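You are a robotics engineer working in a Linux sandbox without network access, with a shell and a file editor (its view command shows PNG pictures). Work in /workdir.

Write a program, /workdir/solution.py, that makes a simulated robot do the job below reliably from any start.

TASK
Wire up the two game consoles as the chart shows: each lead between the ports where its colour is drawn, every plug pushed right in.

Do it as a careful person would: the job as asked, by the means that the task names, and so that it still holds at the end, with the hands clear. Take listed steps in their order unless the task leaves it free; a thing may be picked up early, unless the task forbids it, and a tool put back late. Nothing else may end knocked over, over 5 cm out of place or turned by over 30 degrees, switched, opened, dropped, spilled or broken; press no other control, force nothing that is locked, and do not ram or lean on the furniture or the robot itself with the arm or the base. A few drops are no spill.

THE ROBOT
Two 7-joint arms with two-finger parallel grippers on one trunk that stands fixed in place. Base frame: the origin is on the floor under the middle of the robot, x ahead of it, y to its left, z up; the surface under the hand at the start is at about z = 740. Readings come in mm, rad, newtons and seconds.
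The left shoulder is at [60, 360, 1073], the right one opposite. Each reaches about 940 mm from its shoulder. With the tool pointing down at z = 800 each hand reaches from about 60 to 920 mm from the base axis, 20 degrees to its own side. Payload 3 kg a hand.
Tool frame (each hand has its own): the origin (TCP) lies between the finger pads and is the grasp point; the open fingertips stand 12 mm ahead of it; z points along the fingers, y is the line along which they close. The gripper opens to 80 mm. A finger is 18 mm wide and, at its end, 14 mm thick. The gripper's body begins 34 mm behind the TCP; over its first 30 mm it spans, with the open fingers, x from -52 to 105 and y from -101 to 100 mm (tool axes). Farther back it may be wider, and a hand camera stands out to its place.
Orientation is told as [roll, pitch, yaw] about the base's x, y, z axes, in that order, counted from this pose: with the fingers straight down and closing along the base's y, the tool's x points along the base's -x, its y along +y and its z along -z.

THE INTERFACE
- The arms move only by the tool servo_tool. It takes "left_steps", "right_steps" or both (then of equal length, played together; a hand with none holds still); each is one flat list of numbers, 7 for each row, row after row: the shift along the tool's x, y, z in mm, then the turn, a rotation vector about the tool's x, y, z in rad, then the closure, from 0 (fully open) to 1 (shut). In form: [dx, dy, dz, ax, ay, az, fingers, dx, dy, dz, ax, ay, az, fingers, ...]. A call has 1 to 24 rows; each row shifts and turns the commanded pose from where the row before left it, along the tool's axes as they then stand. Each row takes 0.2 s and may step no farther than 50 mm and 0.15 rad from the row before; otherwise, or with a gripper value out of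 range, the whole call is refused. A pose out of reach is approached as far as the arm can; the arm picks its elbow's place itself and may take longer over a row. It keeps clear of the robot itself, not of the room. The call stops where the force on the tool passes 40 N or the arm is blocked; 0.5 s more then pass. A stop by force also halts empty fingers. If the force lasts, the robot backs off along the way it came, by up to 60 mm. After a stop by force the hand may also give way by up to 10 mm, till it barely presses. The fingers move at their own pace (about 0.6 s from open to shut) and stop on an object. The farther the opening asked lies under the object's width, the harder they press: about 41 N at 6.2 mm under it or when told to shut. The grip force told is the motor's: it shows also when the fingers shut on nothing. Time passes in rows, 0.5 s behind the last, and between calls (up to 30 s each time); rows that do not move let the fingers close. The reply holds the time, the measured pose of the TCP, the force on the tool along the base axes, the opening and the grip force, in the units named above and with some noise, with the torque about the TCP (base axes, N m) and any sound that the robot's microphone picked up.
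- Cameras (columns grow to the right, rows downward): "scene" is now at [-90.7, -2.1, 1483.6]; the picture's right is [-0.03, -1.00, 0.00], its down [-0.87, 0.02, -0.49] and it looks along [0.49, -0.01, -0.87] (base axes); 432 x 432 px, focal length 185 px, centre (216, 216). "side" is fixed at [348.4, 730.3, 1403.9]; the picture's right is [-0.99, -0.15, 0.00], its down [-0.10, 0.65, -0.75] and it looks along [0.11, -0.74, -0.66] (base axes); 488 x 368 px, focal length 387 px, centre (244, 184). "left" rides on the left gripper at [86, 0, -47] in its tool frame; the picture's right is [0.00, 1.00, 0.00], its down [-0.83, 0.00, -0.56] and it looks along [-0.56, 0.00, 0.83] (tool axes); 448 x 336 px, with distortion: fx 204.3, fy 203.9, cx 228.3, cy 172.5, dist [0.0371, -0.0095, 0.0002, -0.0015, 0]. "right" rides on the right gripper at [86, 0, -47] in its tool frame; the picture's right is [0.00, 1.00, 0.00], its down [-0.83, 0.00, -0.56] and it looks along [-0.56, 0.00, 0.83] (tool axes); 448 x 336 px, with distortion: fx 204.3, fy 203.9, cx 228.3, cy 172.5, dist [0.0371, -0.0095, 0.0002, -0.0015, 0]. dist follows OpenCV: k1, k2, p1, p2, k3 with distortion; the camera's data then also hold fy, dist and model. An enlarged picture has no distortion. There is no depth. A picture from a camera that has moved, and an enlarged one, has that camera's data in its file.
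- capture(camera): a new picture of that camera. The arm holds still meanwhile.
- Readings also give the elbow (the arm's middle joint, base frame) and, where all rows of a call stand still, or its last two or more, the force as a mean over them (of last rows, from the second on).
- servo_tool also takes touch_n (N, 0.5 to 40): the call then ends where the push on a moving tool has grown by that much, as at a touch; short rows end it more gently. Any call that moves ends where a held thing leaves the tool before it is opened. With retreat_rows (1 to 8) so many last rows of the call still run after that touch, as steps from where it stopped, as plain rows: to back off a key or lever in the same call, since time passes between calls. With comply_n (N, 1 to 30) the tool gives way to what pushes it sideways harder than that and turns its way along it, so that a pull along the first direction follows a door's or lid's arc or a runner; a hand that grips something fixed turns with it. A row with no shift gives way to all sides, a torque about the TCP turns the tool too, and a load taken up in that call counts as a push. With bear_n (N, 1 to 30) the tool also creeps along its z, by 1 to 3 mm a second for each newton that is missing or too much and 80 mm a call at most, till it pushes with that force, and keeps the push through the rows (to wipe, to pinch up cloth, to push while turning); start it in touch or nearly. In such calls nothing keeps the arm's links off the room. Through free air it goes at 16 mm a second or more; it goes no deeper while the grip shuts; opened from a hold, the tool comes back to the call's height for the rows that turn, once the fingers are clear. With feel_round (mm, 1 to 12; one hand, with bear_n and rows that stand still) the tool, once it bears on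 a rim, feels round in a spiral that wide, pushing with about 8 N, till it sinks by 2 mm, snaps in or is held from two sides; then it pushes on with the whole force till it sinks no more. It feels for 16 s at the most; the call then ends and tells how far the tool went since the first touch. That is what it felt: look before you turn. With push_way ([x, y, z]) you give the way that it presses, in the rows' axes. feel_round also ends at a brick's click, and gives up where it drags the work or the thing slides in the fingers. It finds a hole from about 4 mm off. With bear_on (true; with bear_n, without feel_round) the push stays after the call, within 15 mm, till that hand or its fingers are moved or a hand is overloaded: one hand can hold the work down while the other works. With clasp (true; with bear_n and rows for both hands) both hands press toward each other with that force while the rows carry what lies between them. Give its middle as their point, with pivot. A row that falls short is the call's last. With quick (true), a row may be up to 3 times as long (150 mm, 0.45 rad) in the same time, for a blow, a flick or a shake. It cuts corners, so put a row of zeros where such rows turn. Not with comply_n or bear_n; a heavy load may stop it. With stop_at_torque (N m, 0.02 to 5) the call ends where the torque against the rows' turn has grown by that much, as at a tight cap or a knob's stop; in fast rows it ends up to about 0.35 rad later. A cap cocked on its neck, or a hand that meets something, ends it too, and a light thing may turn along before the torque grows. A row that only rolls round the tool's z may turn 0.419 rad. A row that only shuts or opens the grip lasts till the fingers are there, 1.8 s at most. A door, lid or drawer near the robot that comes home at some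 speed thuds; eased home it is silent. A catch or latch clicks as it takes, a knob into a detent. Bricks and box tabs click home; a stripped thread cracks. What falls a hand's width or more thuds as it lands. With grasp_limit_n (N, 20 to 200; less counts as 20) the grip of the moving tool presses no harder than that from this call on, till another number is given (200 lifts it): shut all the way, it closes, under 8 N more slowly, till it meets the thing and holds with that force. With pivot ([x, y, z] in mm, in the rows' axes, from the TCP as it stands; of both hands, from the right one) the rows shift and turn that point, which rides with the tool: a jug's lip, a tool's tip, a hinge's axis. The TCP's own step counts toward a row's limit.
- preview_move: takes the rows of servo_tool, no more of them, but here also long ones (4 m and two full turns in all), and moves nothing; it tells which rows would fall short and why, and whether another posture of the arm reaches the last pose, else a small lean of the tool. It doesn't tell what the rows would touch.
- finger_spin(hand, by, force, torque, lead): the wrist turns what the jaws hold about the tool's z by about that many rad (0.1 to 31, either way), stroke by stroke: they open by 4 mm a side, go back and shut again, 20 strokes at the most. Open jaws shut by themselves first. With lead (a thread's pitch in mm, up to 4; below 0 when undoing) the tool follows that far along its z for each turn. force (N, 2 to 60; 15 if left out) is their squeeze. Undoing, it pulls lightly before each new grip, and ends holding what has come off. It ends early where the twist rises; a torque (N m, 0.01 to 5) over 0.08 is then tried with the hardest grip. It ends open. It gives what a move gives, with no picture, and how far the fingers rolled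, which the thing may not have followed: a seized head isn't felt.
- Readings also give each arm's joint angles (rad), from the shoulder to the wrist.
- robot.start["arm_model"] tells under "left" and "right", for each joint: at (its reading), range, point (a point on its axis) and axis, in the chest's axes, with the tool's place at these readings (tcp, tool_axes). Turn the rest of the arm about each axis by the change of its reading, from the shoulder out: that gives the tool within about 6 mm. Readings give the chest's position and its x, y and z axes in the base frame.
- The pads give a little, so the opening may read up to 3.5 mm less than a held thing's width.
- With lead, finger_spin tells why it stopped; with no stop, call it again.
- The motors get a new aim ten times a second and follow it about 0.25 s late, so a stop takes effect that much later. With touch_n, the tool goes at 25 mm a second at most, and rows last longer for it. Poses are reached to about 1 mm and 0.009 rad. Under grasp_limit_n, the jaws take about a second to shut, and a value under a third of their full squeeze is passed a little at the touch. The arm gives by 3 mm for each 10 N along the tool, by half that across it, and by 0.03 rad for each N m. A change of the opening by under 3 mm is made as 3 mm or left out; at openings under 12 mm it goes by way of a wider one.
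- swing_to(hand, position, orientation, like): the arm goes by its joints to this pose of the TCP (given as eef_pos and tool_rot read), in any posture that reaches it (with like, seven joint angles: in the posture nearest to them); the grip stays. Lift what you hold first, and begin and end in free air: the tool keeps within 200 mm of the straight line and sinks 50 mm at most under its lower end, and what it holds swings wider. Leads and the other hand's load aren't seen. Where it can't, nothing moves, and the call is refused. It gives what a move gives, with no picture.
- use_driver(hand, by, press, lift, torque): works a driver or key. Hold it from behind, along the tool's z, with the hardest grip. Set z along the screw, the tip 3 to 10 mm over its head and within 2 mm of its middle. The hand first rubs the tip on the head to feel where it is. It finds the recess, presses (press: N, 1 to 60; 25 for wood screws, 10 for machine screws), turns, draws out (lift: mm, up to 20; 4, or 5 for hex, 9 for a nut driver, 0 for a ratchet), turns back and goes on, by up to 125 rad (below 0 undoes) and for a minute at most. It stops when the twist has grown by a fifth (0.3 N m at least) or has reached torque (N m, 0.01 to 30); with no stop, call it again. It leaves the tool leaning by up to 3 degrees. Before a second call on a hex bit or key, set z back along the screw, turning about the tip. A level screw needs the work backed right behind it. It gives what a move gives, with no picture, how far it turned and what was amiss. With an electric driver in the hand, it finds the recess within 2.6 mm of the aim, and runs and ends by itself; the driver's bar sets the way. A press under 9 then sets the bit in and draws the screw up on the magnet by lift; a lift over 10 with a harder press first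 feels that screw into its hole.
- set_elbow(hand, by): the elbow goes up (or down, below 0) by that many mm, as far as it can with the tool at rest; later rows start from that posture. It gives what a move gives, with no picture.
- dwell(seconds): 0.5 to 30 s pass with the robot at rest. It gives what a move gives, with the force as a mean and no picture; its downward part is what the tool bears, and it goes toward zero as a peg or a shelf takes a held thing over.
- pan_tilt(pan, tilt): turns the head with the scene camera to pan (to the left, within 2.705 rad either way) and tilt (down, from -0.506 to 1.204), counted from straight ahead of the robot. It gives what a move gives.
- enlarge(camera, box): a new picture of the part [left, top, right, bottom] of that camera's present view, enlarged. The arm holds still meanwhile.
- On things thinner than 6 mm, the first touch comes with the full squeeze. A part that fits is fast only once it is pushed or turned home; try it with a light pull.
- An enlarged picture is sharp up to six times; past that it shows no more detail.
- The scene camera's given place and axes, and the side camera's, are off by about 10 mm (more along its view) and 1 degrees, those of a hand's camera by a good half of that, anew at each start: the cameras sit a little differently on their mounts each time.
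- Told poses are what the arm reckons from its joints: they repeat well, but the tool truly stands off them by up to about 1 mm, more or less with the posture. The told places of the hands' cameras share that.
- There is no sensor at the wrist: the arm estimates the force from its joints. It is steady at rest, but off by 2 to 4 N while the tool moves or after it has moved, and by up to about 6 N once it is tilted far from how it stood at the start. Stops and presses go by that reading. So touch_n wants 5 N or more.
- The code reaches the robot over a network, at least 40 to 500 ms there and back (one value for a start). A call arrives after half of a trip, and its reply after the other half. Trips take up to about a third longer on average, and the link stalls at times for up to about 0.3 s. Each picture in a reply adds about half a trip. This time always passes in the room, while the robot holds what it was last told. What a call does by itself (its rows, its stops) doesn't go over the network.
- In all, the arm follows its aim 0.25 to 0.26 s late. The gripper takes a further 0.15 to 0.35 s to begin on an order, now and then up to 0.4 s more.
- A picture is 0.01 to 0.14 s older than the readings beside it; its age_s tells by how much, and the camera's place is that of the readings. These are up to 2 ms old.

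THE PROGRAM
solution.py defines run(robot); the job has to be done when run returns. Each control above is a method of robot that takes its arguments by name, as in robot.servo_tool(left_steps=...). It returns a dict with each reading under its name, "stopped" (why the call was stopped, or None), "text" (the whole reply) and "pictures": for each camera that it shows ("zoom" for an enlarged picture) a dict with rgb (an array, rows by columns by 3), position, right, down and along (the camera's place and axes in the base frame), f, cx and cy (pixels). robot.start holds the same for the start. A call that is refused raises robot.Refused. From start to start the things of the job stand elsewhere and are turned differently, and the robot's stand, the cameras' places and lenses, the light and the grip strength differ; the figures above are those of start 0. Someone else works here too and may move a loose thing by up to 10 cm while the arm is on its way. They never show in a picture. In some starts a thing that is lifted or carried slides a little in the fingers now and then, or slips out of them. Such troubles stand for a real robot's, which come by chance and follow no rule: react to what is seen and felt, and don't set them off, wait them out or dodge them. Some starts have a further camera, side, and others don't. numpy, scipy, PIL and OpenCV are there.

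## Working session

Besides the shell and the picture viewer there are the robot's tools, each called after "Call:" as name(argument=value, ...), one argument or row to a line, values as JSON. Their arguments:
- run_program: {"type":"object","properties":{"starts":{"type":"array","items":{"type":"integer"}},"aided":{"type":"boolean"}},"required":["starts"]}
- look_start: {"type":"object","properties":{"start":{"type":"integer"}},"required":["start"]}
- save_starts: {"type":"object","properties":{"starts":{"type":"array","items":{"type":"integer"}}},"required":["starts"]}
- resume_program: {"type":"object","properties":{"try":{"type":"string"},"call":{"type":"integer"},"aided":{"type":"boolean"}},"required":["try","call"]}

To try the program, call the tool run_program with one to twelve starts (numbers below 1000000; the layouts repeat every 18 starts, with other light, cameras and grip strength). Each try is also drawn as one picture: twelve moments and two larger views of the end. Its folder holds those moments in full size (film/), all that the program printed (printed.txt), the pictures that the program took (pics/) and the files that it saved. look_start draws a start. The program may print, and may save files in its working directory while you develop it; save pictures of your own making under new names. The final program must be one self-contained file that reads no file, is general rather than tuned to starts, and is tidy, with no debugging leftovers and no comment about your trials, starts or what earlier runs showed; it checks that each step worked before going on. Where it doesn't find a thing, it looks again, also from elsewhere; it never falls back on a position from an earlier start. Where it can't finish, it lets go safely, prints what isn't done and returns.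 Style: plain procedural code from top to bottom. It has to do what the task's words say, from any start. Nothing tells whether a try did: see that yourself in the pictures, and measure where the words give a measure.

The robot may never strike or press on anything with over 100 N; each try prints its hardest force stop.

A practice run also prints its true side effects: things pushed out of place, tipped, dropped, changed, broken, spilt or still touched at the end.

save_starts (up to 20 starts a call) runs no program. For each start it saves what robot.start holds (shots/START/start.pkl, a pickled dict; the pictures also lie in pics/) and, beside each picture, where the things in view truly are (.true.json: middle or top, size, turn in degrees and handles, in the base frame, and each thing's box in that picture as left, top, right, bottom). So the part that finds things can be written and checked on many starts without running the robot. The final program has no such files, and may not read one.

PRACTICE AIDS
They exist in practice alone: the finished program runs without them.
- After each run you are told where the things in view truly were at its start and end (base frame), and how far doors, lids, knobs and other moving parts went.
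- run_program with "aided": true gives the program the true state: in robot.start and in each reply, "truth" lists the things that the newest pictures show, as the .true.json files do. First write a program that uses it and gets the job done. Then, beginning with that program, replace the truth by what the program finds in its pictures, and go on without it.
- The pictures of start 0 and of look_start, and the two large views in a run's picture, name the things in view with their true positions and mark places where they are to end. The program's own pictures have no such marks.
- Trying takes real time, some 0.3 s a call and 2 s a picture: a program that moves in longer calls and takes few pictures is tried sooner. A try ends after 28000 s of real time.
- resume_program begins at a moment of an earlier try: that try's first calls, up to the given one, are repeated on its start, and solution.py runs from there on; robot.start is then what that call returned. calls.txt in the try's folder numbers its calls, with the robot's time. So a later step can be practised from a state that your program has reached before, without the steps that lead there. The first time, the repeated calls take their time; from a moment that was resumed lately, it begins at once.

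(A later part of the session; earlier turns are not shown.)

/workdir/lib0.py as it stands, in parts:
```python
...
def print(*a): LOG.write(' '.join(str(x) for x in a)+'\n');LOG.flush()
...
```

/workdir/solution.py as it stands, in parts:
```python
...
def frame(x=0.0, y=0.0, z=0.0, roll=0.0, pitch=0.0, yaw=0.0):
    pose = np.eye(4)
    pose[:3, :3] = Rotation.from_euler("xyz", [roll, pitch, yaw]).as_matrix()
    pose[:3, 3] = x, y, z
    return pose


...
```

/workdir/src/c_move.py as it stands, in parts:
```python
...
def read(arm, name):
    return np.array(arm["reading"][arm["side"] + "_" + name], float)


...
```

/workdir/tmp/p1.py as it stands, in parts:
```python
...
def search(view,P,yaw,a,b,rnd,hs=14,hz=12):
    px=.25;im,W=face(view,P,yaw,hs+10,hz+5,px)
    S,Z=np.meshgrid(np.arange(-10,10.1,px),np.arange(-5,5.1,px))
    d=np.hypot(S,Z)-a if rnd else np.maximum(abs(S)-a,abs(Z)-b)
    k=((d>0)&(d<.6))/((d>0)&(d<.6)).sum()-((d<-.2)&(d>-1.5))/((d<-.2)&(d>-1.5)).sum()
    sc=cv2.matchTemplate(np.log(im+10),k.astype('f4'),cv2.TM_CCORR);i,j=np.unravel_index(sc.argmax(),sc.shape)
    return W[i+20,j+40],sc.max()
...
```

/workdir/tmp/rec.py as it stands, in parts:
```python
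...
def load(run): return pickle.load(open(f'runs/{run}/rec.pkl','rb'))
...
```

View /workdir/runs/014_start9/film.png

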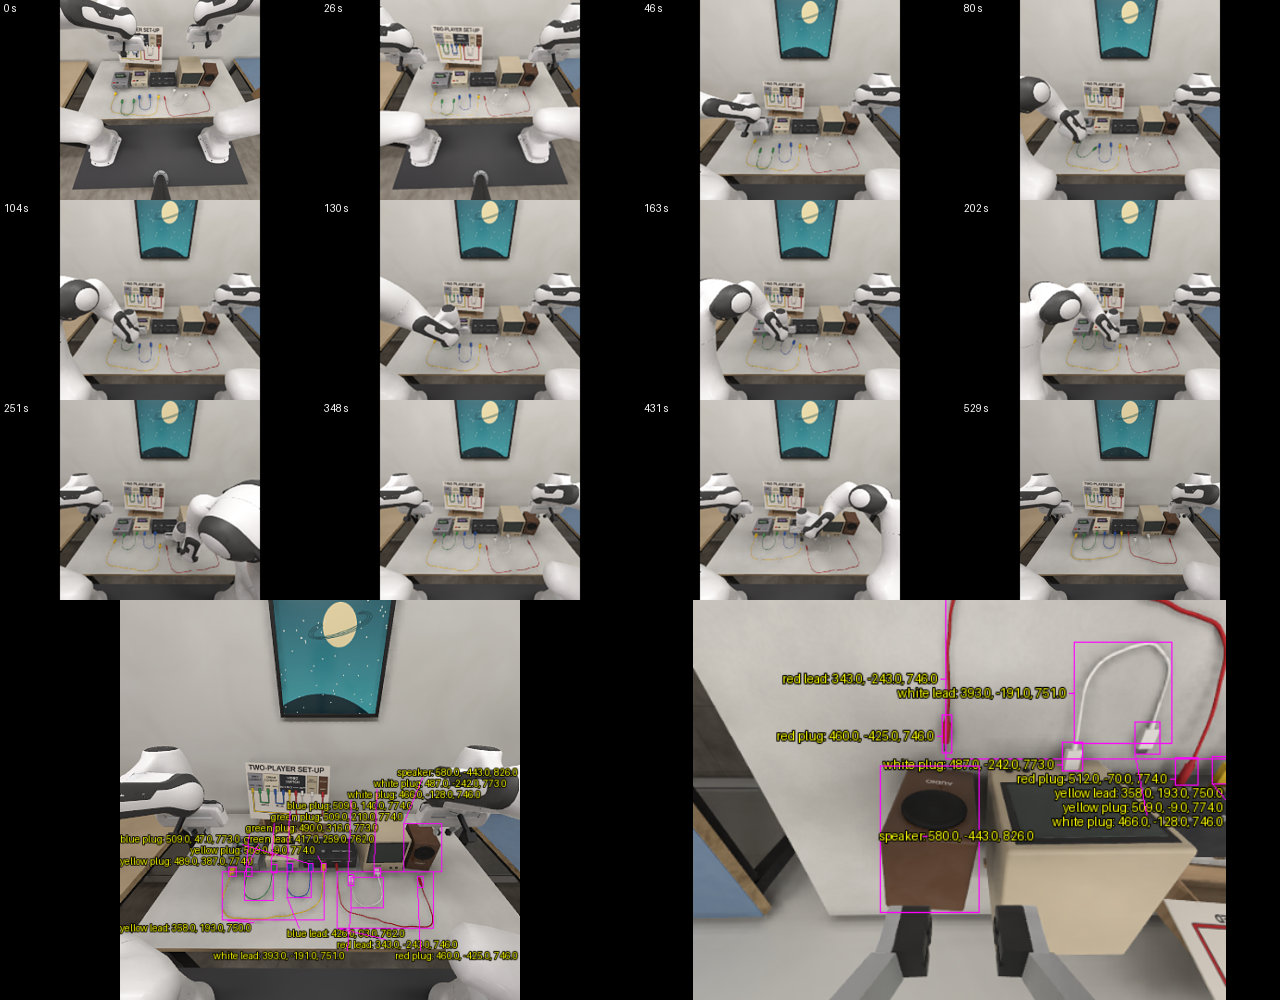

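```bash
cd /workdir && ls -la --time-style=full-iso runs/014_start*/log.txt runs/014_start*/film.png | cut -c30-; sed -n '1,22p' runs/014_start9/log.txt | cut -c1-170; awk -F'[][]' '$2>=159 && $2<=175' runs/014_start9/log.txt | cut -c1-200;  awk -F'[][]' '$2>=333' runs/014_start9/log.txt | cut -c1-200
```

```text
883 1970-01-01 00:00:00.000000000 +0000 runs/014_start0/film.png
490 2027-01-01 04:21:39.451009136 +0000 runs/014_start0/log.txt
011 1970-01-01 00:00:00.000000000 +0000 runs/014_start16/film.png
924 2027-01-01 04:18:53.151002122 +0000 runs/014_start16/log.txt
605 1970-01-01 00:00:00.000000000 +0000 runs/014_start4/film.png
692 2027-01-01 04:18:37.847001476 +0000 runs/014_start4/log.txt
827 1970-01-01 00:00:00.000000000 +0000 runs/014_start9/film.png
758 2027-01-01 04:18:32.205270345 +0000 runs/014_start9/log.txt
[8] calib left [ 3.89 -1.67  3.69 -0.22 -0.42 -0.49] 115 0.15
[16] calib right [-0.16 -5.86  4.41 -0.26  0.71 -0.34] 115 0.21
[18] switch 526.00 -40.00 0.69
[22] chart ['yellow', 'green', 'green', 'blue', 'blue', 'yellow', 'red', 'white', 'white', 'red'] 0.55
[24] front speaker [ 516.16 -427.7 ] -0.14 0.50 1.00
[24] ports speaker AUDIO -5.50 0.00 0.30 0.14
[26] front monitor [ 495.96 -265.98] -0.01 0.50 1.00
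[26] ports monitor VIDEO 0.50 -0.40 0.30 0.04
[28] front switch [523.66 -39.99] -0.01 0.49 1.00
[28] ports switch IN 1 0.50 0.00 0.29 0.06
[31] front cream console [523.34 177.  ] 0.00 0.50 1.00
[31] ports cream console LINK -2.00 -0.80 0.30 0.03
[33] front grey console [504.71 349.98] 0.01 0.50 1.00
[33] ports grey console VIDEO 1.00 -0.80 0.30 0.07
[33] ===== grey console LINK green left 0
[35] front grey console [504.42 350.99] 0.02 0.50 1.00
[35] ports grey console VIDEO 0.00 0.00 0.30 0.07
[37] loose green [387.66 217.44] 0.00 0.96
[37] loose green [384.53 320.4 ] 0.13 0.96
[40] hover green [383.04 318.12] 0.09 [-1.77 -2.07] 1.00
[40] grip 0.10 0.10 29.00
[43] closed 17.0 33.4 0.46 [ 1.4 -1.7  0.7]
[159] ===== switch OUT white right 0
[161] front switch [524.01 -39.49] -0.00 0.50 1.00
[161] ports switch IN 2 0.00 0.00 0.30 0.06
[163] loose white [ 433.4  -247.64] -0.52 0.96
[163] loose white [ 485.4  -150.64] -0.52 0.91
[163] loose white [516.41 181.86] 0.00 0.78
[163] loose white [510.41 152.86] 0.00 0.74
[166] hover white [ 486.53 -149.15] -0.51 [0.24 1.85] 1.00
[166] grip 0.40 10.40 32.00
[169] closed 20.0 33.5 -0.46 [ 0.4 -0.7  0.6]
[171] TROUBLE the white plug has to be taken anew
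[174] ===== switch OUT white right 1
[333] front switch [528.   -39.43] -0.04 0.23 0.50
[333] ports switch OUT 0.50 0.80 0.30 0.09
[333] in port switch AUDIO [-1.34 -0.36  0.  ] 1.00
[333] ===== speaker AUDIO red right 0
[335] front speaker [ 515.32 -433.13] -0.14 0.50 1.00
[335] ports speaker AUDIO 0.00 0.00 0.30 0.02
[337] loose red [ 456.99 -404.92] 0.13 0.97
[340] hover red [ 454.91 -405.49] 0.13 [-2.13 -0.29] 0.92
[340] grip 0.40 10.40 23.00
[343] closed 10.5 33.1 0.24 [ 1.1 -0.2  0. ]
[345] TROUBLE the red plug has to be taken anew
[346] STOPPED servo_tool stopped in row 15 (right hand): the force on the tool changed by as much as was asked; the commanded pose now lies on the row's line, as far along as the tool got
[348] ===== speaker AUDIO red right 1
[349] TROUBLE the right hand did not get where it was sent
[349] ===== speaker AUDIO red right 2
[351] front speaker [ 514.75 -433.05] -0.14 0.50 1.00
[351] ports speaker AUDIO 0.00 0.00 0.30 0.02
[352] TROUBLE the right hand did not get where it was sent
```

```bash
cd /workdir && awk -F'[][]' '$2>=65 && $2<=133' runs/014_start0/log.txt | cut -c1-200;  awk -F'[][]' '$2>=259 && $2<=312' runs/014_start0/log.txt | cut -c1-200
```

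```text
[65] front grey console [511.81 345.01] 0.00 0.42 0.92
[65] ports grey console VIDEO 0.50 -0.40 0.30 0.07
[65] in port grey console LINK [1.36 0.35 0.  ] 1.00
[65] ===== cream console LINK green left 0
[67] front cream console [524.31 175.  ] 0.00 0.50 1.00
[67] ports cream console LINK 0.00 0.00 0.30 0.05
[69] loose green [375.18 187.47] -0.13 0.97
[69] loose green [510.31 320.43] 0.00 0.74
[72] hover green [373.2  188.74] -0.08 [-2.12  1.  ] 1.00
[72] grip 0.10 0.10 29.00
[75] closed 17.2 41.2 1.96 [-0.5  0.6  7.9]
[79] held green [6.23 0.5  1.35] [ 0.    4.72 -0.09] 0.63
[79] port cream console LINK [-0.    0.24 -0.32] [524.26 210.24 772.98] 0.50 1.00
[84] lined [-11.93   0.03  -0.11] [-12.1   0.    2.4] [ 0.06  0.39  0.15  2.54 -0.82  0.12  1.  ]
[85]   push [-10.46   0.3   -0.71] 4.30 [-4.3  3.6  1. ]
[86]   push [-9.47  0.07 -0.53] 7.00 [-7.   1.3 -0.9]
[87]   push [-9.41  0.16 -0.83] 12.50 [-12.5   3.6   0.2]
[88]   push [-9.22 -0.04 -1.68] 14.30 [-14.3   3.7   0.1]
[89]   push [-8.73  0.01 -1.81] 16.20 [-16.2   2.4  -0.7]
[90]   push [-6.93 -0.4  -2.21] 15.10 [-15.1   3.1   0.2]
[91]   push [-6.43 -0.35 -2.31] 17.60 [-17.6   3.3   0.9]
[92]   push [-5.45 -0.35 -2.36] 19.50 [-19.5   3.5   1.1]
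[93]   push [-4.55 -0.15 -2.56] 21.10 [-21.1   3.2   1.2]
[94]   push [-4.07 -0.12 -2.81] 22.50 [-22.5   2.6   0.3]
[95]   push [-3.37 -0.03 -3.03] 25.20 [-25.2   2.5   0. ]
[96]   push [-2.57 -0.13 -3.23] 27.00 [-27.    2.6   1. ]
[97] STOPPED servo_tool stopped in row 2 (left hand): the force on the tool passed its limit at 40 N (the readings are from after the stop); the commanded pose is now the measured one
[97]   push [-2.31 -0.03 -3.33] -5.80 [ 5.8  0.5 -0.8]
[97]   eased [-2.31 -0.03 -3.33] [ 5.8  0.5 -0.8]
[98] TROUBLE the green plug did not go into the cream console LINK port
[101] ===== cream console LINK green left 1
[103] front cream console [522.64 174.95] 0.02 0.50 1.00
[103] ports cream console LINK -1.50 -0.40 0.30 0.04
[105] loose green [493.63 211.81] 0.13 0.98
[105] loose green [509.76 320.85] 0.00 0.72
[108] hover green [491.8  211.31] 0.15 [-1.88 -0.26] 1.00
[108] grip 0.30 0.30 29.00
[111] closed 17.0 41.1 0.48 [ 1.2  1.1 -0.1]
[115] held green [ 0.79  0.11 -0.72] [ 0.   -1.27  0.47] 1.00
[115] port cream console LINK [ 0.    0.77 -0.25] [521.28 209.2  773.05] 0.50 1.00
[120] lined [-9.67 -0.42 -0.28] [-1.2  1.4  1.3] [-0.03  0.41  0.2   2.45 -1.56  0.13  1.7 ]
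[121]   push [-6.28 -0.8   0.12] 2.91 [-2.9 -0.4  2.2]
[122]   push [-6.1  -0.7   0.18] 4.41 [-4.4 -0.5  0.4]
[123]   push [-5.6  -0.31  0.16] 8.00 [-8.  -0.1  0.3]
[124]   push [-4.2  -0.31  0.36] 8.81 [-8.8 -0.4  1.6]
[125]   push [-3.71 -0.33  0.33] 10.80 [-10.8   0.    1.9]
[126]   push [-2.81 -0.25  0.43] 13.38 [-13.4   0.7   2.4]
[127]   push [-1.91 -0.17  0.23] 12.38 [-12.4   0.8   3. ]
[128] heard: snap
[128]   push [ 1.9  -0.26  0.26] 6.90 [-6.9  0.1  1.2]
[129]   eased [ 1.9  -0.26  0.26] [-6.8  0.1  1.2]
[133] front cream console [524.29 173.54] 0.00 0.44 0.92
[133] ports cream console VIDEO 0.50 0.00 0.30 0.09
[133] in port cream console LINK [-0.08  0.14  0.  ] 0.87
[133] ===== cream console VIDEO blue left 0
[259] ===== grey console VIDEO yellow left 0
[261] front grey console [512.04 345.48] 0.01 0.41 0.92
[261] ports grey console VIDEO 0.00 0.00 0.30 0.06
[263] loose yellow [414.96 373.2 ] -0.13 0.95
[266] hover yellow [412.73 373.89] -0.08 [-2.3   0.39] 1.00
[266] grip 0.10 0.10 32.00
[269] closed 19.9 40.7 0.46 [0.4 1.8 2.8]
[273] held yellow [ 0.29  0.04 -0.74] [ 0.   -0.8   0.05] 1.00
[273] port grey console VIDEO [ 0.    0.4  -0.21] [511.58 380.88 773.09] 0.50 1.00
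[278] lined [-9.97 -0.55 -0.07] [-1.   0.6  0.8] [ 0.2   0.33 -0.14  2.65  0.48  0.09 -0.4 ]
[279]   push [-7.18 -0.19  0.49] 2.98 [-3.   1.4  0. ]
[280]   push [-6.6  -0.29  0.26] 4.79 [-4.8  1.1  0.3]
[281]   push [-6.12 -0.3   0.32] 7.69 [-7.7  0.9  1.9]
[282]   push [-5.44 -0.33  0.38] 10.30 [-10.3   0.    3.3]
[283]   push [-4.64 -0.24  0.28] 10.71 [-10.7  -0.5   3.3]
[284]   push [-2.74 -0.07 -0.02] 13.09 [-13.1   0.4   7.7]
[285]   push [-1.34  0.89 -0.94] 7.57 [-7.6  2.2 -2.3]
[286]   push [ 0.54  1.91 -1.41] 11.58 [-11.6   1.2   4.4]
[287]   push [ 1.63  1.59 -1.71] 5.36 [-5.4  3.3 -5.3]
[288]   push [ 2.82  1.91 -1.63] 9.46 [-9.5  2.7 -1.3]
[289]   push [ 3.62  1.9  -1.63] 8.64 [-8.7  4.6 -4.4]
[290]   push [ 7.03  1.08 -1.91] 3.87 [-3.9  2.4 -5.4]
[291]   push [ 8.62  0.86 -2.01] 2.97 [-3.   2.1 -6.1]
[292]   push [10.42  0.54 -1.91] 3.77 [-3.8  2.4 -5.3]
[293]   push [10.39  0.5  -1.77] 5.49 [-5.5  1.  -6.6]
[294]   push [10.47  0.5  -1.8 ] 11.60 [-11.6   0.3  -5.5]
[295]   push [10.45  0.5  -1.84] 14.20 [-14.2   0.2  -4.9]
[296] heard: snap
[296]   push [11.93  0.64 -1.78] 14.68 [-14.7   1.1  -4.1]
[297]   eased [11.95  0.6  -1.74] [-10.2   1.3  -5.5]
[299] TROUBLE the left hand did not get where it was sent
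[299] ===== grey console VIDEO yellow left 1
[301] front grey console [522.39 345.7 ] -0.03 0.36 0.75
[301] ports grey console VIDEO 20.00 -0.80 0.09 0.08
[303] front grey console [522.35 345.71] -0.03 0.41 0.88
[303] ports grey console VIDEO 18.50 2.40 0.08 0.08
[305] front grey console [522.37 345.72] -0.04 0.44 0.88
[305] ports grey console VIDEO -16.50 -0.40 0.08 0.08
[305] TROUBLE the grey console was not made out
[305] ===== grey console VIDEO yellow left 2
[307] front grey console [523.1  345.74] -0.04 0.33 0.71
[307] ports grey console VIDEO 20.00 -1.60 0.08 0.08
[309] front grey console [522.8  345.72] -0.03 0.40 0.83
[309] ports grey console VIDEO 18.50 -2.00 0.08 0.07
[311] front grey console [522.92 345.72] -0.03 0.42 0.88
[311] ports grey console VIDEO 21.50 -1.20 0.08 0.07
[311] TROUBLE the grey console was not made out
[312] ===== switch IN 2 yellow right 0
```

```bash
cd /workdir && cat tmp/rec.py tmp/fits.py; cat tmp/replay.py | head -50; python3 tmp/fits.py 014_start0 3 72 79 115
```

```text
import pickle,sys,cv2,numpy as np
def load(run): return pickle.load(open(f'runs/{run}/rec.pkl','rb'))
def montage(ims,cols,sc=1.0,out='tmp/m.png'):
    o=[]
    for name,im,flip in ims:
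        im=np.clip(im,0,255).astype('u1')
        if im.ndim==2: im=np.dstack([im]*3)
        im=im[...,::-1]
        if flip: im=im[::-1,::-1]
        im=cv2.resize(im.copy(),None,fx=sc,fy=sc,interpolation=cv2.INTER_CUBIC if sc>=1 else cv2.INTER_AREA)
        cv2.putText(im,name,(3,13),0,0.45,(255,0,255),1);o.append(im)
    H=max(i.shape[0] for i in o);W=max(i.shape[1] for i in o)
    o=[cv2.copyMakeBorder(i,0,H-i.shape[0]+2,0,W-i.shape[1]+2,0) for i in o]
    while len(o)%cols: o.append(o[0]*0)
    cv2.imwrite(out,np.vstack([np.hstack(o[i:i+cols]) for i in range(0,len(o),cols)]))
def views(run):
    sys.path.insert(0,'.')
    import solution as S,re
    st,R=load(run)[:2];out={}
    class Rb: start=st
    arms={h:S.new_arm(Rb,h) for h in('left','right')}
    for l in open(f'runs/{run}/log.txt'):
        m=re.search(r'calib (\w+) \[(.*?)\]',l)
        if m: arms[m[1]]['mount']=arms[m[1]]['mount']@S.frame(*(np.array(m[2].split(),float)/[1,1,1,100,100,100]))
    for i,(n,kw,r) in enumerate(R):
        if isinstance(r,str): continue
        if 'left_eef_pos' in r:
            for a in arms.values(): a['reading']=r
        if n=='enlarge':
            c=kw['camera'];out[i+1]=S.make_view(r['pictures']['zoom'],S.tool(arms[c])@arms[c]['mount'] if c in arms else None)
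            out[i+1]['truth']=r.get('truth');out[i+1]['cam']=c
            if c in arms: out[i+1]['tool']=S.tool(arms[c])
    return out
if __name__=='__main__':
    # rec.py run cols scale first last
    st,R=load(sys.argv[1]);a,b=int(sys.argv[4]),int(sys.argv[5])
    montage([(str(i+1),list(r['pictures'].values())[0]['rgb'],kw.get('camera')!='scene') for i,(n,kw,r) in enumerate(R) if a<=i+1<=b and n in('enlarge','capture')],int(sys.argv[2]),float(sys.argv[3]))
import sys; sys.path[:0]=['/workdir','/workdir/tmp']
import solution as S,rec,pickle,cv2,numpy as np
def load(run):
    st,R=rec.load(run);F=pickle.load(open(f'runs/{run}/fits.pkl','rb'))
    for f in F:
        i=max(k for k in range(f['call']) if R[k][0]=='enlarge');f['view']=S.make_view(R[i][2]['pictures']['zoom'],f['cam']);f['truth']=R[i][2].get('truth');f['run']=run
    return F
def draw(f,poses,k=2):
    v=f['view'];im=cv2.resize(np.clip(v['rgb'],0,255).astype('u1'),None,fx=k,fy=k,interpolation=cv2.INTER_CUBIC)
    for pose,c in zip(poses,((0,255,255),(255,0,255))):
        for u in S.project(v,S.place(pose,S.plug_outline(v,f['colour'],pose,f['hand'])[0])): cv2.circle(im,tuple(np.round((u+.5)*k-.5).astype(int)),2,c,-1)
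    return (f"{f['run'][4:]} {f['call']}",im,1)
if __name__=='__main__':
    F=load(sys.argv[1]);calls=[int(a) for a in sys.argv[3:]]
    rec.montage([draw(f,[f['pose'],f['out'][0]]) for f in F if f['call'] in calls],int(sys.argv[2]),.5)
import sys,os; sys.path[:0]=['/workdir','/workdir/tmp']
import solution as S,rec,pickle
run=sys.argv[1];st,R=rec.load(run)
class Refused(Exception): pass
class Fake:
    start=st;Refused=Refused;i=0
    def __getattr__(s,name):
        def call(**kw):
            n,k,r=R[Fake.i];Fake.i+=1
            assert n==name,(Fake.i,n,name)
            if isinstance(r,str): raise Refused(r)
            return r
        return call
os.makedirs('/tmp/rp',exist_ok=True);os.chdir('/tmp/rp');S.run(Fake());os.system(f'cp fits.pkl /workdir/runs/{run}/')
```

View /workdir/tmp/m.png

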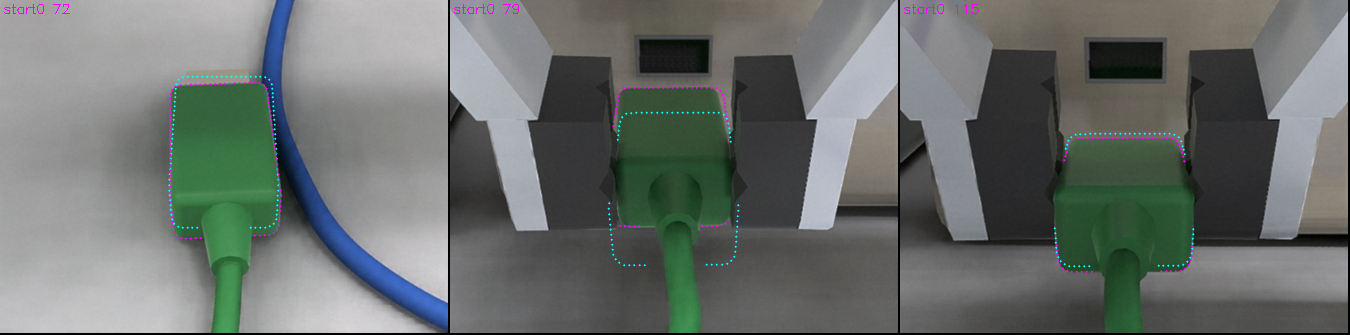

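```bash
cd /workdir && cat > tmp/tt.py <<'E'
import sys; sys.path[:0]=['/workdir','/workdir/tmp']
import solution as S,rec,numpy as np
run,side,col,a,b=sys.argv[1],sys.argv[2],sys.argv[3],int(sys.argv[4]),int(sys.argv[5])
st,R=rec.load(run);last=None
for i,(n,kw,r) in enumerate(R):
    if isinstance(r,str): continue
    if side+'_eef_pos' in r: last=r
    if a<=i+1<=b:
        T=S.frame(*last[side+'_eef_pos'],*last[side+'_tool_rot'])@S.FINGERS_DOWN
        t=[x for x in r.get('truth',[]) if x['name']==col+' plug']
        t.sort(key=lambda x:np.linalg.norm(np.array(x['middle'])-T[:3,3]))
        print(i+1,n[:6],'t=%.1f'%last['clock'],T[:3,3],np.array(last[side+'_tool_rot']),last[side+'_gripper_width'],np.array(last[side+'_force']),(np.array(t[0]['middle'])-T[:3,3],t[0].get('turn')) if t and n=='enlarge' else '')
E
python3 - <<'E'
import sys; sys.path[:0]=['/workdir','/workdir/tmp']
import rec
st,R=rec.load('014_start0')
print(R[78][2]['truth'][:3]); print(R[77][2].keys()); print(R[77][2].get('truth',[])[:1])
E
```

```text
[{'name': 'yellow lead', 'centre': [243.0, 192.0, 733.0], 'corners': [[212.0, 19.0, 741.0], [344.0, -11.0, 746.0], [376.0, 377.0, 746.0], [241.0, 367.0, 745.0]], 'top_z': 746.0}, {'name': 'yellow plug', 'centre': [399.0, 376.0, 746.0], 'size': [21.0, 12.0, 49.0], 'yaw': -95.0, 'tilt': 90, 'foot_top_z': [740.0, 752.0]}, {'name': 'yellow plug', 'centre': [367.0, -13.0, 746.0], 'size': [21.0, 12.0, 49.0], 'yaw': -95.0, 'tilt': 90, 'foot_top_z': [740.0, 752.0]}]
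dict_keys(['stopped', 'text', 'clock', 'left_eef_pos', 'left_tool_rot', 'left_force', 'left_moment', 'left_gripper_width', 'left_grip_force', 'left_joint angles', 'left_elbow', 'right_eef_pos', 'right_tool_rot', 'right_force', 'right_moment', 'right_gripper_width', 'right_grip_force', 'right_joint angles', 'right_elbow', "left joints allow a turn about the tool's z of", 'chest position', 'chest axes', 'head pan, tilt', 'truth', 'pictures'])
[{'name': 'yellow lead', 'centre': [243.0, 192.0, 733.0], 'corners': [[212.0, 19.0, 741.0], [344.0, -11.0, 746.0], [376.0, 377.0, 746.0], [241.0, 367.0, 745.0]], 'top_z': 746.0}]
```

```bash
cd /workdir && sed -i "s/x\['middle'\]/x['centre']/; s/(np.array(t\[0\]\['middle'\])-T\[:3,3\],t\[0\].get('turn')) if t and n=='enlarge' else ''/(np.array(t[0]['centre'])-T[:3,3],t[0].get('yaw'),t[0].get('tilt')) if t else ''/" tmp/tt.py && python3 tmp/tt.py 014_start0 left green 72 99 | cut -c1-200; python3 tmp/tt.py 014_start0 left green 110 116 | cut -c1-200;  python3 tmp/tt.py 014_start0 left yellow 292 300 | cut -c1-200
```

```text
72 enlarg t=90.4 [357.  189.  799.2] [-0.01 -0.1  -0.13] 27.9 [0.4 0.8 1.2] (array([  2. ,   1. , -54.2]), -95.0, 90)
73 servo_ t=92.1 [354.4 190.3 772.4] [ 0.   -0.1  -0.08] 27.9 [-0.5  0.6  1.3] (array([  4.6,  -0.3, -27.4]), -95.0, 90)
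74 servo_ t=94.8 [355.1 190.2 756.4] [-0.   -0.1  -0.08] 27.9 [-0.1  2.6  8.7] (array([  9.9,  -2.2, -10.4]), -123.0, 90)
75 servo_ t=96.6 [354.9 189.2 756.3] [-0.01 -0.1  -0.08] 17.2 [-0.5  0.6  7.9] (array([ 16.1,  -1.2, -10.3]), -92.0, 90)
76 servo_ t=98.2 [354.4 189.9 799.4] [-0.   -0.1  -0.08] 17.2 [0.2 1.6 0.6] (array([ 15.6,  -0.9, -11.4]), -92.0, 90)
77 servo_ t=100.5 [478.3 210.  802.6] [-0.  -0.1 -0. ] 17.2 [0.5 0.9 0.5] (array([ 15.7,   1. , -10.6]), -88.0, 90)
78 servo_ t=101.9 [477.9 209.9 779.6] [ 0.   -0.1   0.01] 17.2 [-0.6  1.1  1.3] (array([ 16.1,   0.1, -10.6]), -87.0, 90)
79 enlarg t=101.9 [477.9 209.9 779.6] [ 0.   -0.1   0.01] 17.2 [-0.6  1.1  1.3] (array([ 16.1,   0.1, -10.6]), -87.0, 90)
80 servo_ t=103.2 [481.5 209.6 781.9] [ 0.   -0.15 -0.  ] 17.0 [0.  1.4 1.1] (array([16.5,  0.4, -9.9]), -88.0, 93)
81 servo_ t=104.2 [483.6 209.8 781.3] [ 0.   -0.15  0.01] 17.0 [-0.8  1.   0.5] (array([ 16.4,   0.2, -10.3]), -87.0, 93)
82 servo_ t=105.3 [485.6 209.7 781.3] [ 0.   -0.15  0.01] 17.0 [-3.5 -0.5  1.3] (array([16.4,  0.3, -9.3]), -88.0, 95)
83 servo_ t=106.3 [486.5 209.8 781.2] [ 0.   -0.15 -0.  ] 17.0 [-6.5 -0.8  2.4] (array([16.5,  0.2, -9.2]), -89.0, 95)
84 servo_ t=107.3 [487.2 209.8 781.3] [ 0.   -0.14 -0.  ] 17.0 [-12.1   0.    2.4] (array([16.8,  0.2, -9.3]), -89.0, 95)
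85 servo_ t=109.5 [488.7 210.  780.8] [ 0.   -0.14  0.  ] 17.0 [-16.4   3.6   3.4] (array([16.3,  0. , -9.8]), -89.0, 96)
86 servo_ t=111.0 [489.7 209.8 781. ] [ 0.   -0.14 -0.  ] 17.0 [-19.1   1.3   1.5] (array([ 16.3,   0.2, -10. ]), -89.0, 96)
87 servo_ t=112.4 [489.8 209.8 780.8] [ 0.01 -0.14  0.  ] 17.0 [-24.6   3.6   2.6] (array([16.2,  0.2, -9.8]), -89.0, 97)
88 servo_ t=113.8 [490.  209.6 780. ] [ 0.01 -0.13  0.  ] 17.0 [-26.4   3.7   2.5] (array([16. ,  0.4, -9. ]), -89.0, 98)
89 servo_ t=115.3 [490.5 209.7 779.9] [ 0.01 -0.13 -0.  ] 17.0 [-28.3   2.4   1.7] (array([15.5,  0.3, -8.9]), -89.0, 98)
90 servo_ t=116.7 [492.3 209.3 779.5] [ 0.01 -0.13 -0.  ] 17.0 [-27.2   3.1   2.6] (array([13.7,  0.7, -8.5]), -89.0, 98)
91 servo_ t=118.1 [492.8 209.4 779.4] [ 0.01 -0.13 -0.  ] 17.0 [-29.7   3.3   3.3] (array([13.2,  0.6, -8.4]), -90.0, 98)
92 servo_ t=119.6 [493.8 209.4 779.4] [ 0.01 -0.13 -0.  ] 17.0 [-31.6   3.5   3.5] (array([12.2,  0.6, -8.4]), -90.0, 98)
93 servo_ t=121.0 [494.7 209.6 779.2] [ 0.01 -0.13 -0.  ] 17.0 [-33.2   3.2   3.6] (array([11.3,  0.4, -8.2]), -90.0, 99)
94 servo_ t=122.4 [495.2 209.6 779. ] [ 0.01 -0.13 -0.  ] 17.0 [-34.6   2.6   2.7] (array([10.8,  0.4, -8. ]), -90.0, 99)
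95 servo_ t=123.8 [495.9 209.7 778.8] [ 0.01 -0.13 -0.  ] 17.0 [-37.3   2.5   2.4] (array([10.1,  0.3, -7.8]), -90.0, 99)
96 servo_ t=125.3 [496.7 209.6 778.6] [ 0.01 -0.13 -0.  ] 17.0 [-39.1   2.6   3.4] (array([ 9.3,  0.4, -8.6]), -90.0, 99)
97 servo_ t=126.3 [497.  209.7 778.6] [ 0.01 -0.12 -0.  ] 17.0 [-6.3  0.5  1.6] (array([ 9. ,  0.3, -8.6]), -90.0, 99)
98 servo_ t=128.5 [468.  210.  778.3] [ 0.01 -0.13 -0.01] 16.8 [0.2 0.2 1.6] (array([  9. ,   0. , -10.3]), -90.0, 98)
99 servo_ t=130.7 [467.9 209.7 757.9] [ 0.01 -0.13 -0.01] 16.8 [0.8 2.9 7.7] (array([  9.1,   0.3, -10.9]), -90.0, 98)
110 servo_ t=145.6 [471.2 208.1 756.2] [ 0.   -0.29  0.15] 29.6 [1.3 1.  0. ] (array([  6.8,   0.9, -11.2]), -81.0, 90)
111 servo_ t=147.2 [471.2 208.1 756.3] [ 0.   -0.29  0.15] 17.0 [ 1.2  1.1 -0.1] (array([  6.8,   0.9, -10.3]), -81.0, 90)
112 servo_ t=148.8 [470.5 208.3 800.8] [ 0.   -0.29  0.15] 17.0 [ 0.4  1.  -0.3] (array([  6.5,   0.7, -10.8]), -81.0, 90)
113 servo_ t=150.1 [472.8 206.1 802.5] [ 0.   -0.3   0.03] 17.0 [0.2 1.5 0.2] (array([  6.2,   0.9, -10.5]), -88.0, 90)
114 servo_ t=151.8 [472.3 208.2 772.2] [-0.01 -0.3   0.02] 17.0 [-0.4  1.4  0.4] (array([  6.7,  -0.2, -10.2]), -89.0, 90)
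115 enlarg t=151.8 [472.3 208.2 772.2] [-0.01 -0.3   0.02] 17.0 [-0.4  1.4  0.4] (array([  6.7,  -0.2, -10.2]), -89.0, 90)
116 servo_ t=153.7 [481.6 208.1 785.2] [-0.   -0.28  0.02] 17.0 [-0.6  1.7 -0.2] (array([  6.4,  -0.1, -11.2]), -89.0, 89)
292 servo_ t=405.7 [503.4 381.2 781.2] [ 0.   -0.08  0.02] 19.9 [-4.8  3.  -4.5] (array([ 3.6, -0.2, -8.2]), -89.0, 93)
293 servo_ t=407.3 [503.4 381.2 781.4] [-0.   -0.08  0.02] 19.9 [-6.5  1.6 -5.8] (array([ 3.6, -0.2, -8.4]), -89.0, 93)
294 servo_ t=408.9 [503.5 381.2 781.4] [-0.   -0.07  0.02] 19.9 [-12.6   0.9  -4.7] (array([ 3.5, -0.2, -8.4]), -89.0, 93)
295 servo_ t=410.5 [503.5 381.2 781.4] [-0.   -0.07  0.02] 19.9 [-15.2   0.8  -4.1] (array([ 3.5, -0.2, -8.4]), -89.0, 93)
296 servo_ t=412.2 [505.  381.4 781.5] [-0.   -0.07  0.01] 19.9 [-15.7   1.7  -3.3] (array([ 3. , -0.4, -8.5]), -89.0, 93)
297 servo_ t=413.4 [505.  381.4 781.5] [-0.   -0.07  0.01] 19.9 [-11.2   1.9  -4.7] (array([ 3. , -0.4, -8.5]), -89.0, 93)
298 servo_ t=415.4 [505.  381.4 781.5] [ 0.   -0.07  0.01] 31.1 [0.9 1.3 0. ] (array([ 3. , -0.4, -8.5]), -89.0, 93)
299 servo_ t=416.9 [507.3 381.  822. ] [-0.   -0.09  0.01] 31.1 [1.  1.5 1.6] (array([  0.7,   0. , -49. ]), -89.0, 93)
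300 servo_ t=418.7 [395.8 344.8 899.3] [ 0.   -0.15  0.  ] 31.1 [-0.8  0.9 -0.2] (array([ 112.2,   36.2, -126.3]), -89.0, 93)
```

```bash
cd /workdir && cat kin.py; python3 - <<'E'
import sys; sys.path[:0]=['/workdir','/workdir/tmp']
import rec,numpy as np
st,R=rec.load('014_start0')
m=st['arm_model']
for s in m:
    print(s, type(m[s]), m[s].keys() if isinstance(m[s],dict) else '')
    try:
        for j in m[s]['joints']: print(j)
    except Exception as e: print(m[s])
E
for s in 0 9 4; do grep -E '=====|lined' runs/014_start$s/log.txt | cut -c1-150 | paste - - | sed 's/=====//' | tr -s ' ' | cut -c1-170; done
```

```text
import numpy as np,pickle
from scipy.spatial.transform import Rotation as Rot
from scipy.optimize import least_squares
R0=np.diag([-1.,1,-1])
def rot(rpy): return Rot.from_euler('xyz',rpy).as_matrix()@R0
def fk(m,q):
    R=np.eye(3);t=np.zeros(3);pts=[];ax=[]
    for a,p,q0,qi in zip(m['axis'],m['point'],m['at'],q):
        a=np.array(a);p=np.array(p)
        pts.append(R@p+t);ax.append(R@a)
        Q=Rot.from_rotvec(a/np.linalg.norm(a)*(qi-q0)).as_matrix()
        t=t+R@(p-Q@p);R=R@Q
    c=np.array([0,0,1073.])
    return R@np.array(m['tcp'])+t+c,R@np.array(m['tool_axes']).T,np.array(pts)+c,np.array(ax)
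def ik(m,p,R,q,q3=None):
    q=np.array(q,float)
    for i in range(60):
        pp,RR,pts,ax=fk(m,q)
        e=np.r_[(p-pp)/300,Rot.from_matrix(R@RR.T).as_rotvec()]
        J=np.vstack([np.cross(ax,pp-pts).T/300,ax.T])
        if q3 is not None:
            J=np.vstack([J,np.eye(7)[2]]);e=np.r_[e,q3-q[2]]
        if np.abs(e).max()<1e-4: return q
        d=J.T@np.linalg.solve(J@J.T+1e-4*np.eye(len(e)),e)
        q+=d*min(1,0.3/np.abs(d).max())
    return None
if __name__=='__main__':
    np.set_printoptions(precision=2,suppress=True,linewidth=200)
    m=pickle.load(open('shots/0/start.pkl','rb'))['arm_model']['right']
    rg=np.array(m['range'])
    for t in (0.2,0.35,0.5):
      for x,y in ((360,-360),(400,-360),(430,-360),(460,-360),(400,-230),(460,-230),(380,-100)):
        s=''
        for q3 in (-0.8,-0.4,0,0.4,0.8):
            q=ik(m,np.array([x,y,756.]),rot([0,-t,0]),[0.2-q3,0.3,q3,2.5,0,0.2,0.2],q3)
            if q is None: s+='  none       ';continue
            mg=np.minimum(q-rg[:,0],rg[:,1]-q)
            s+=f'  {mg.min():5.2f}(j{mg.argmin()+1}) q5{q[4]:5.2f}'
        print(t,x,y,s)
left <class 'dict'> dict_keys(['at', 'range', 'point', 'axis', 'slides', 'tcp', 'tool_axes'])
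{'at': [0.12549, 0.17663, 0.10088, 1.92824, -0.02094, 1.03707, 0.23562], 'range': [[-2.86234, 2.86234], [-1.72788, 1.72788], [-2.86234, 2.86234], [0.10472, 3.03687], [-2.86234, 2.86234], [-0.57596, 3.12414], [-3.64774, 2.07694]], 'point': [[60.0, 360.0, 0.0], [60.0, 360.0, 0.0], [115.1, 353.1, 311.1], [194.2, 334.7, 296.7], [557.0, 249.5, 172.5], [557.0, 249.5, 172.5], [642.6, 229.0, 65.6]], 'axis': [[0.0, 0.0, -1.0], [0.1251, 0.9921, 0.0], [-0.1744, 0.022, -0.9844], [0.2228, 0.9747, -0.0177], [-0.8375, 0.2007, 0.5082], [0.2332, 0.9724, 0.0003], [-0.0006, -0.0002, 1.0]], 'slides': [False, False, False, False, False, False, False], 'tcp': [642.7, 229.0, -34.4], 'tool_axes': [[-1.0, -0.0002, -0.0006], [-0.0002, 1.0, 0.0002], [0.0006, 0.0002, -1.0]]}
right <class 'dict'> dict_keys(['at', 'range', 'point', 'axis', 'slides', 'tcp', 'tool_axes'])
{'at': [0.32446, -0.20385, 0.11624, 2.1862, 0.02635, 1.15785, 0.42569], 'range': [[-2.86234, 2.86234], [-1.72788, 1.72788], [-2.86234, 2.86234], [0.10472, 3.03687], [-2.86234, 2.86234], [-0.57596, 3.12414], [-3.64774, 2.07694]], 'point': [[60.0, -360.0, 0.0], [60.0, -360.0, 0.0], [-0.6, -380.4, 309.5], [72.4, -345.7, 326.0], [421.6, -184.1, 247.5], [421.6, -184.1, 247.5], [501.7, -147.5, 140.5]], 'axis': [[0.0, 0.0, 1.0], [-0.3188, 0.9478, 0.0], [-0.1918, -0.0645, 0.9793], [-0.4243, 0.9052, -0.0235], [0.8334, 0.3802, -0.4012], [-0.4148, 0.9099, 0.0006], [-0.0001, 0.0006, -1.0]], 'slides': [False, False, False, False, False, False, False], 'tcp': [501.7, -147.5, 40.5], 'tool_axes': [[-1.0, -0.002, 0.0001], [-0.002, 1.0, 0.0006], [-0.0001, 0.0006, -1.0]]}
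[33] grey console LINK green left 0	[52] lined [-9.98 -0.13 -0.22] [-1. -0.7 -0.2] [-0.09 0.33 0.12 2.64 -0.47 0.09 0.48]
[65] cream console LINK green left 0	[84] lined [-11.93 0.03 -0.11] [-12.1 0. 2.4] [ 0.06 0.39 0.15 2.54 -0.82 0.12 1. ]
[101] cream console LINK green left 1	[120] lined [-9.67 -0.42 -0.28] [-1.2 1.4 1.3] [-0.03 0.41 0.2 2.45 -1.56 0.13 1.7 ]
[133] cream console VIDEO blue left 0	[152] lined [-9.65 0.44 0.21] [-1.2 1.5 0.3] [ 0.24 0.42 0.17 2.44 -0.44 0.23 0.83]
[164] switch IN 1 blue left 0	[183] lined [-10.06 -0.02 -0.34] [-1.5 1. 2.1] [ 0.45 0.5 0.14 2.28 -0.4 0.32 0.95]
[197] switch OUT white right 0	[216] lined [-9.64 0.03 0.92] [-0.3 -2.1 0.1] [ 1.14 0.57 -0.73 2.48 -0.91 -0.21 1.49]
[227] monitor VIDEO white right 0	[246] lined [-10.29 0.17 0.26] [ 0.9 -1.1 -0.6] [-1.23 -1.18 2.02 2.58 2.22 0.65 -0.96]
[259] grey console VIDEO yellow left 0	[278] lined [-9.97 -0.55 -0.07] [-1. 0.6 0.8] [ 0.2 0.33 -0.14 2.65 0.48 0.09 -0.4 ]
[299] grey console VIDEO yellow left 1	[305] ===== grey console VIDEO yellow left 2
[312] switch IN 2 yellow right 0	[331] lined [-10.12 -0.09 -0.11] [1.2 0.8 0.3] [ 0.47 0.54 0.18 2.19 -0.41 0.37 1. ]
[344] switch AUDIO red right 0	[363] lined [-13.45 0.18 0.26] [-0.2 -1.4 1.8] [ 0.68 0.47 -0.17 2.36 -0.93 0.1 1.46]
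[379] speaker AUDIO red right 0	[398] lined [-13.29 0.35 0.05] [-2. -1.2 0.4] [-1.75 -1.19 1.93 2.66 2.27 1.02 -1.6 ]
[33] grey console LINK green left 0	[52] lined [-9.84 0.11 0.11] [-1. -2.1 0.9] [-0.02 0.31 0.05 2.68 -0.38 0.05 0.42]
[64] cream console LINK green left 0	[83] lined [-10.24 -0.3 0.53] [ 0. -0.5 0. ] [ 0.33 0.36 -0.02 2.56 -0.21 0.13 0.52]
[95] cream console VIDEO blue left 0	[114] lined [-9.55 -0.17 -0.11] [ 0.4 -0.1 1.6] [ 0.42 0.41 0.02 2.46 -0.27 0.2 0.7 ]
[126] switch IN 1 blue left 0	[145] lined [-9.67 0.29 0.65] [ 0.3 -0.9 0.4] [ 0.56 0.49 0.04 2.29 -0.25 0.29 0.84]
[159] switch OUT white right 0	[174] ===== switch OUT white right 1
[189] switch OUT white right 2	[204] ===== monitor VIDEO white right 0
[223] lined [-10.16 -0.53 -0.39] [ 1.4 0.6 -0.5] [ 1.89 1.04 -1.09 2.6 2.24 0.54 -1.04]	[236] grey console VIDEO yellow left 0
[255] lined [-10.06 0.14 0.03] [-0.1 -2.2 0.5] [ 0.19 0.32 -0.14 2.68 0.55 0.06 -0.48]	[269] switch IN 2 yellow right 0
[288] lined [-9.9 -0.06 0.3 ] [ 1. -1.4 0.5] [ 0.1 0.63 0.53 2.15 -0.82 0.48 1.28]	[300] switch AUDIO red right 0
[319] lined [-13.16 0.32 -0.12] [-0.4 0.7 -1.6] [-0.49 0.84 1.02 2.32 -1.81 0.79 1.9 ]	[333] speaker AUDIO red right 0
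[348] speaker AUDIO red right 1	[349] ===== speaker AUDIO red right 2
[33] grey console LINK green left 0	[52] lined [-9.83 0.22 0.23] [-1.1 -1.7 0.2] [-0.05 0.68 0.05 1.93 -0.09 0.45 0.06]
[63] cream console LINK green left 0	[82] lined [-10.32 -0.11 -0.49] [ 0. -0.6 1.1] [ 0.21 0.69 -0.05 1.9 0.03 0.45 0.16]
[93] cream console VIDEO blue left 0	[112] lined [-10.49 -0.08 -0.5 ] [-1. 1. -0.1] [ 0.3 0.72 -0.04 1.84 -0. 0.49 0.27]
[124] switch IN 1 blue left 0	[143] lined [-10.65 -0.43 0.06] [ 0.6 0.2 -0.4] [ 0.41 0.79 -0.03 1.7 -0.02 0.56 0.37]
[155] switch OUT white right 0	[174] lined [-9.4 0.87 0.72] [ 0. 1.8 -2.2] [ 0.51 0.77 -0.1 1.84 -0.5 0.22 0.96]
[184] monitor VIDEO white right 0	[203] lined [-9.86 -0.1 -0.64] [-0.5 -1. -1. ] [ 0.42 0.72 -0.26 2. -0.88 -0.06 1.15]
[215] grey console VIDEO yellow left 0	[234] lined [-10.27 -0.67 -0.18] [-0.2 -0.5 0.2] [ 0.14 0.7 -0.25 1.91 0.36 0.48 -0.35]
[245] switch IN 2 yellow left 0	[264] lined [-9.84 -0.34 -0.04] [ 0.7 0.2 -0.1] [ 0.64 0.86 -0.19 1.59 0.16 0.62 0.35]
[276] switch AUDIO red right 0	[295] lined [-14.07 0.32 -0.37] [0.5 0. 0.2] [ 0.2 0.89 0.36 1.59 -0.67 0.6 0.98]
[309] speaker AUDIO red right 0	[328] lined [-13.91 -0.11 0.62] [ 0. 0.6 -0.5] [-0.01 0.69 -0.14 2.13 -0.68 -0.22 0.61]
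```

```bash
cd /workdir && cat > tmp/pf.py <<'E'
import sys,re,glob
for run in sys.argv[1:]:
  for f in sorted(glob.glob(f'runs/{run}_start*/log.txt')):
    out=[];cur=None
    for l in open(f):
        if '=====' in l: name=l.split('=====')[1].split();cur=[name[-3][:3],0,None,None]
        m=re.search(r'push \[(.*?)\] (\S+)',l)
        if m and cur:
            d=float(m[1].split()[0]);fo=float(m[2])
            cur[1]=max(cur[1],fo)
            if cur[2] is None and fo>6: cur[2]=d
            cur[3]=d
        if 'eased' in l and cur: out.append('%s %.0f(%.0f,%.0f)'%(cur[0],cur[1],cur[2] or 0,cur[3]))
    g=re.findall(r'closed \S+ (\S+)',open(f).read())
    print(f.split('/')[1][4:],g[:1],' '.join(out))
E
python3 tmp/pf.py 013 014; cat tmp/t4.py; grep -h held runs/014_start*/log.txt | awk '{$1="";print}' | tr -s ' ' | cut -c6-70 | paste - - 
```

```text
start4 ['36.5'] gre 12(-4,2) gre 11(-2,3) blu 15(-4,3) blu 10(-6,0) whi 11(-4,2) whi 20(-15,-14) whi 0(0,-7) yel 11(-3,2) yel 17(-5,1) red 15(-3,7) red 32(9,18) red 31(12,15) red 32(-3,0)
start0 ['41.0'] gre 12(-6,0) gre 27(-9,-2) gre 13(-6,2) blu 10(-5,0) blu 16(-6,0) whi 12(-6,-1) whi 14(-6,-1) yel 15(-6,12) yel 19(-7,-0) red 17(-6,-1) red 18(-4,2)
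start16 ['39.6'] gre 13(-5,1) gre 18(-3,3) blu 15(-5,-0) blu 14(-6,-0) whi 10(-7,-2) whi 14(-8,-3) yel 10(-4,0) yel 14(-8,-2) red 11(-5,-0) red 20(-6,1)
start4 ['35.9'] gre 9(-5,-1) gre 14(-6,-1) blu 14(-6,0) blu 14(-6,-1) whi 10(-8,-2) whi 13(-7,-2) yel 12(-6,-1) yel 16(-7,-1) red 11(-4,-1) red 25(-7,1)
start9 ['33.4'] gre 14(-5,0) gre 10(-5,-0) blu 13(-5,1) blu 12(-6,-0) whi 10(-4,-0) yel 11(-3,1) yel 15(-7,-1) red 10(-4,1)
import sys; sys.path[:0]=['/workdir','/workdir/tmp']
from solution import *
import solution as S,fits,rec
ims=[]
for run in sys.argv[2:]:
  for f in fits.load(run):
    kind='held' if f['hand'] is not None else 'hover' if f['pose'][2,3]<760 else 'port'
    if kind not in sys.argv[1]: continue
    sl={'held':[2,.7,2,0,.05,.02],'hover':[5,5,0,0,0,.15],'port':[6,8,0,0,0,.05]}[kind]
    p,sh=S._fit_plug(f['view'],f['colour'],f['pose'],f['changes'],sl,f['hand']);d=inv(f['pose'])@p
    print(run[4:],f['call'],kind,f['colour'][:3],'t%.1f'%f['hand'][0,2] if kind=='held' else '',d[:3,3].round(1),(Rotation.from_matrix(d[:3,:3]).as_euler('xyz')[1:]*100).round(1),round(sh,2))
    ims.append(fits.draw(f,[f['pose'],p]))
rec.montage(ims[:15],5,.4)
 green [-0.34 0.04 -0.61] [ 0. -0.25 0.1 ] 1.00	 green [6.23 0.5 1.35] [ 0. 4.72 -0.09] 0.63
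 green [ 0.79 0.11 -0.72] [ 0. -1.27 0.47] 1.00	 blue [ 0.05 0.05 -1.14] [ 0. -1.04 0.11] 1.00
 blue [-0.2 -0.03 -0.62] [ 0. -0.63 -0.27] 1.00	 white [ 0.96 -0.08 -0.62] [-0. -1.21 -0.57] 0.98
 white [ 0. 0.07 -0.99] [ 0. -0.01 0.21] 0.98	 yellow [ 0.29 0.04 -0.74] [ 0. -0.8 0.05] 1.00
 yellow [-0.35 0.01 -0.7 ] [ 0. -0.96 0.01] 1.00	 red [ 0.87 -0.09 -0.15] [-0. 0.11 -0.25] 0.97
 red [ 3. -0.04 -1.17] [ 0. -0.59 0.04] 1.00	 green [ 0.4 0.04 -0.95] [0. 0.11 0.09] 1.00
 green [1.33 0.03 0.12] [-0. -0.8 -0.06] 1.00	 blue [ 0.98 -0.02 -0.98] [-0. -0.99 -0.1 ] 1.00
 blue [ 2.92 0.37 -0.59] [ 0. -0.54 1.58] 1.00	 white [-1.78 -0.04 0.13] [-0. -0.54 0.23] 1.00
 white [ 0.62 -0.15 0.05] [ 0. -4.82 -0.21] 0.98	 yellow [ 1.21 0.07 -0.89] [ 0. -0.41 0.4 ] 1.00
 yellow [-1.33 0.04 0.16] [-0. -0.62 0.37] 1.00	 red [-0.07 0.03 0.06] [0. 0.18 0.32] 0.86
 red [ 1.02 -0.09 -0.1 ] [-0. -0.48 0.08] 0.87	 green [0.52 0.01 0.21] [ 0. -1.11 -0.06] 1.00
 green [ 0.05 -0.07 -0.08] [ 0. -0.29 -0.41] 1.00	 blue [ 1.21 0.08 -0.33] [ 0. -1.29 0.13] 0.98
 blue [-0.65 0.03 -0.13] [-0. -0.53 0.12] 1.00	 white [-0.45 0.05 -0.23] [-0. -0.87 0.23] 0.98
 white [ 0.11 -0.19 -0.25] [ 0. -0.71 -0.68] 1.00	 yellow [ 0.93 0.08 -0.11] [-0. -0.31 0.29] 1.00
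 yellow [-0.6 0.07 -0.28] [ 0. -0.44 0.28] 1.00	 red [ 1.12 -0.07 -0.72] [-0. 0.15 -0.27] 0.91
 red [-0.6 -0.06 -0.51] [ 0. 0.41 -0.02] 0.98	 green [-0.11 0.08 -0.77] [ 0. -0.24 0.34] 0.98
 green [ 0.48 -0.05 -0.91] [-0. 0.04 -0.33] 1.00	 blue [-0.16 0.08 -0.68] [-0. -0.75 0.12] 0.99
 blue [ 0.31 -0.04 0.42] [-0. -0.45 -0.48] 1.00	 white [ 0.65 -0.04 -1.1 ] [-0. 0.05 -0.09] 0.98
 yellow [ 1.34 0.03 -0.57] [-0. -0.45 0.1 ] 1.00	 yellow [ 0.45 -0.04 -0.58] [ 0. -0.95 -0.18] 1.00
 red [ 0.51 -0.05 -0.69] [ 0. 0.27 -0.12] 0.91	
```

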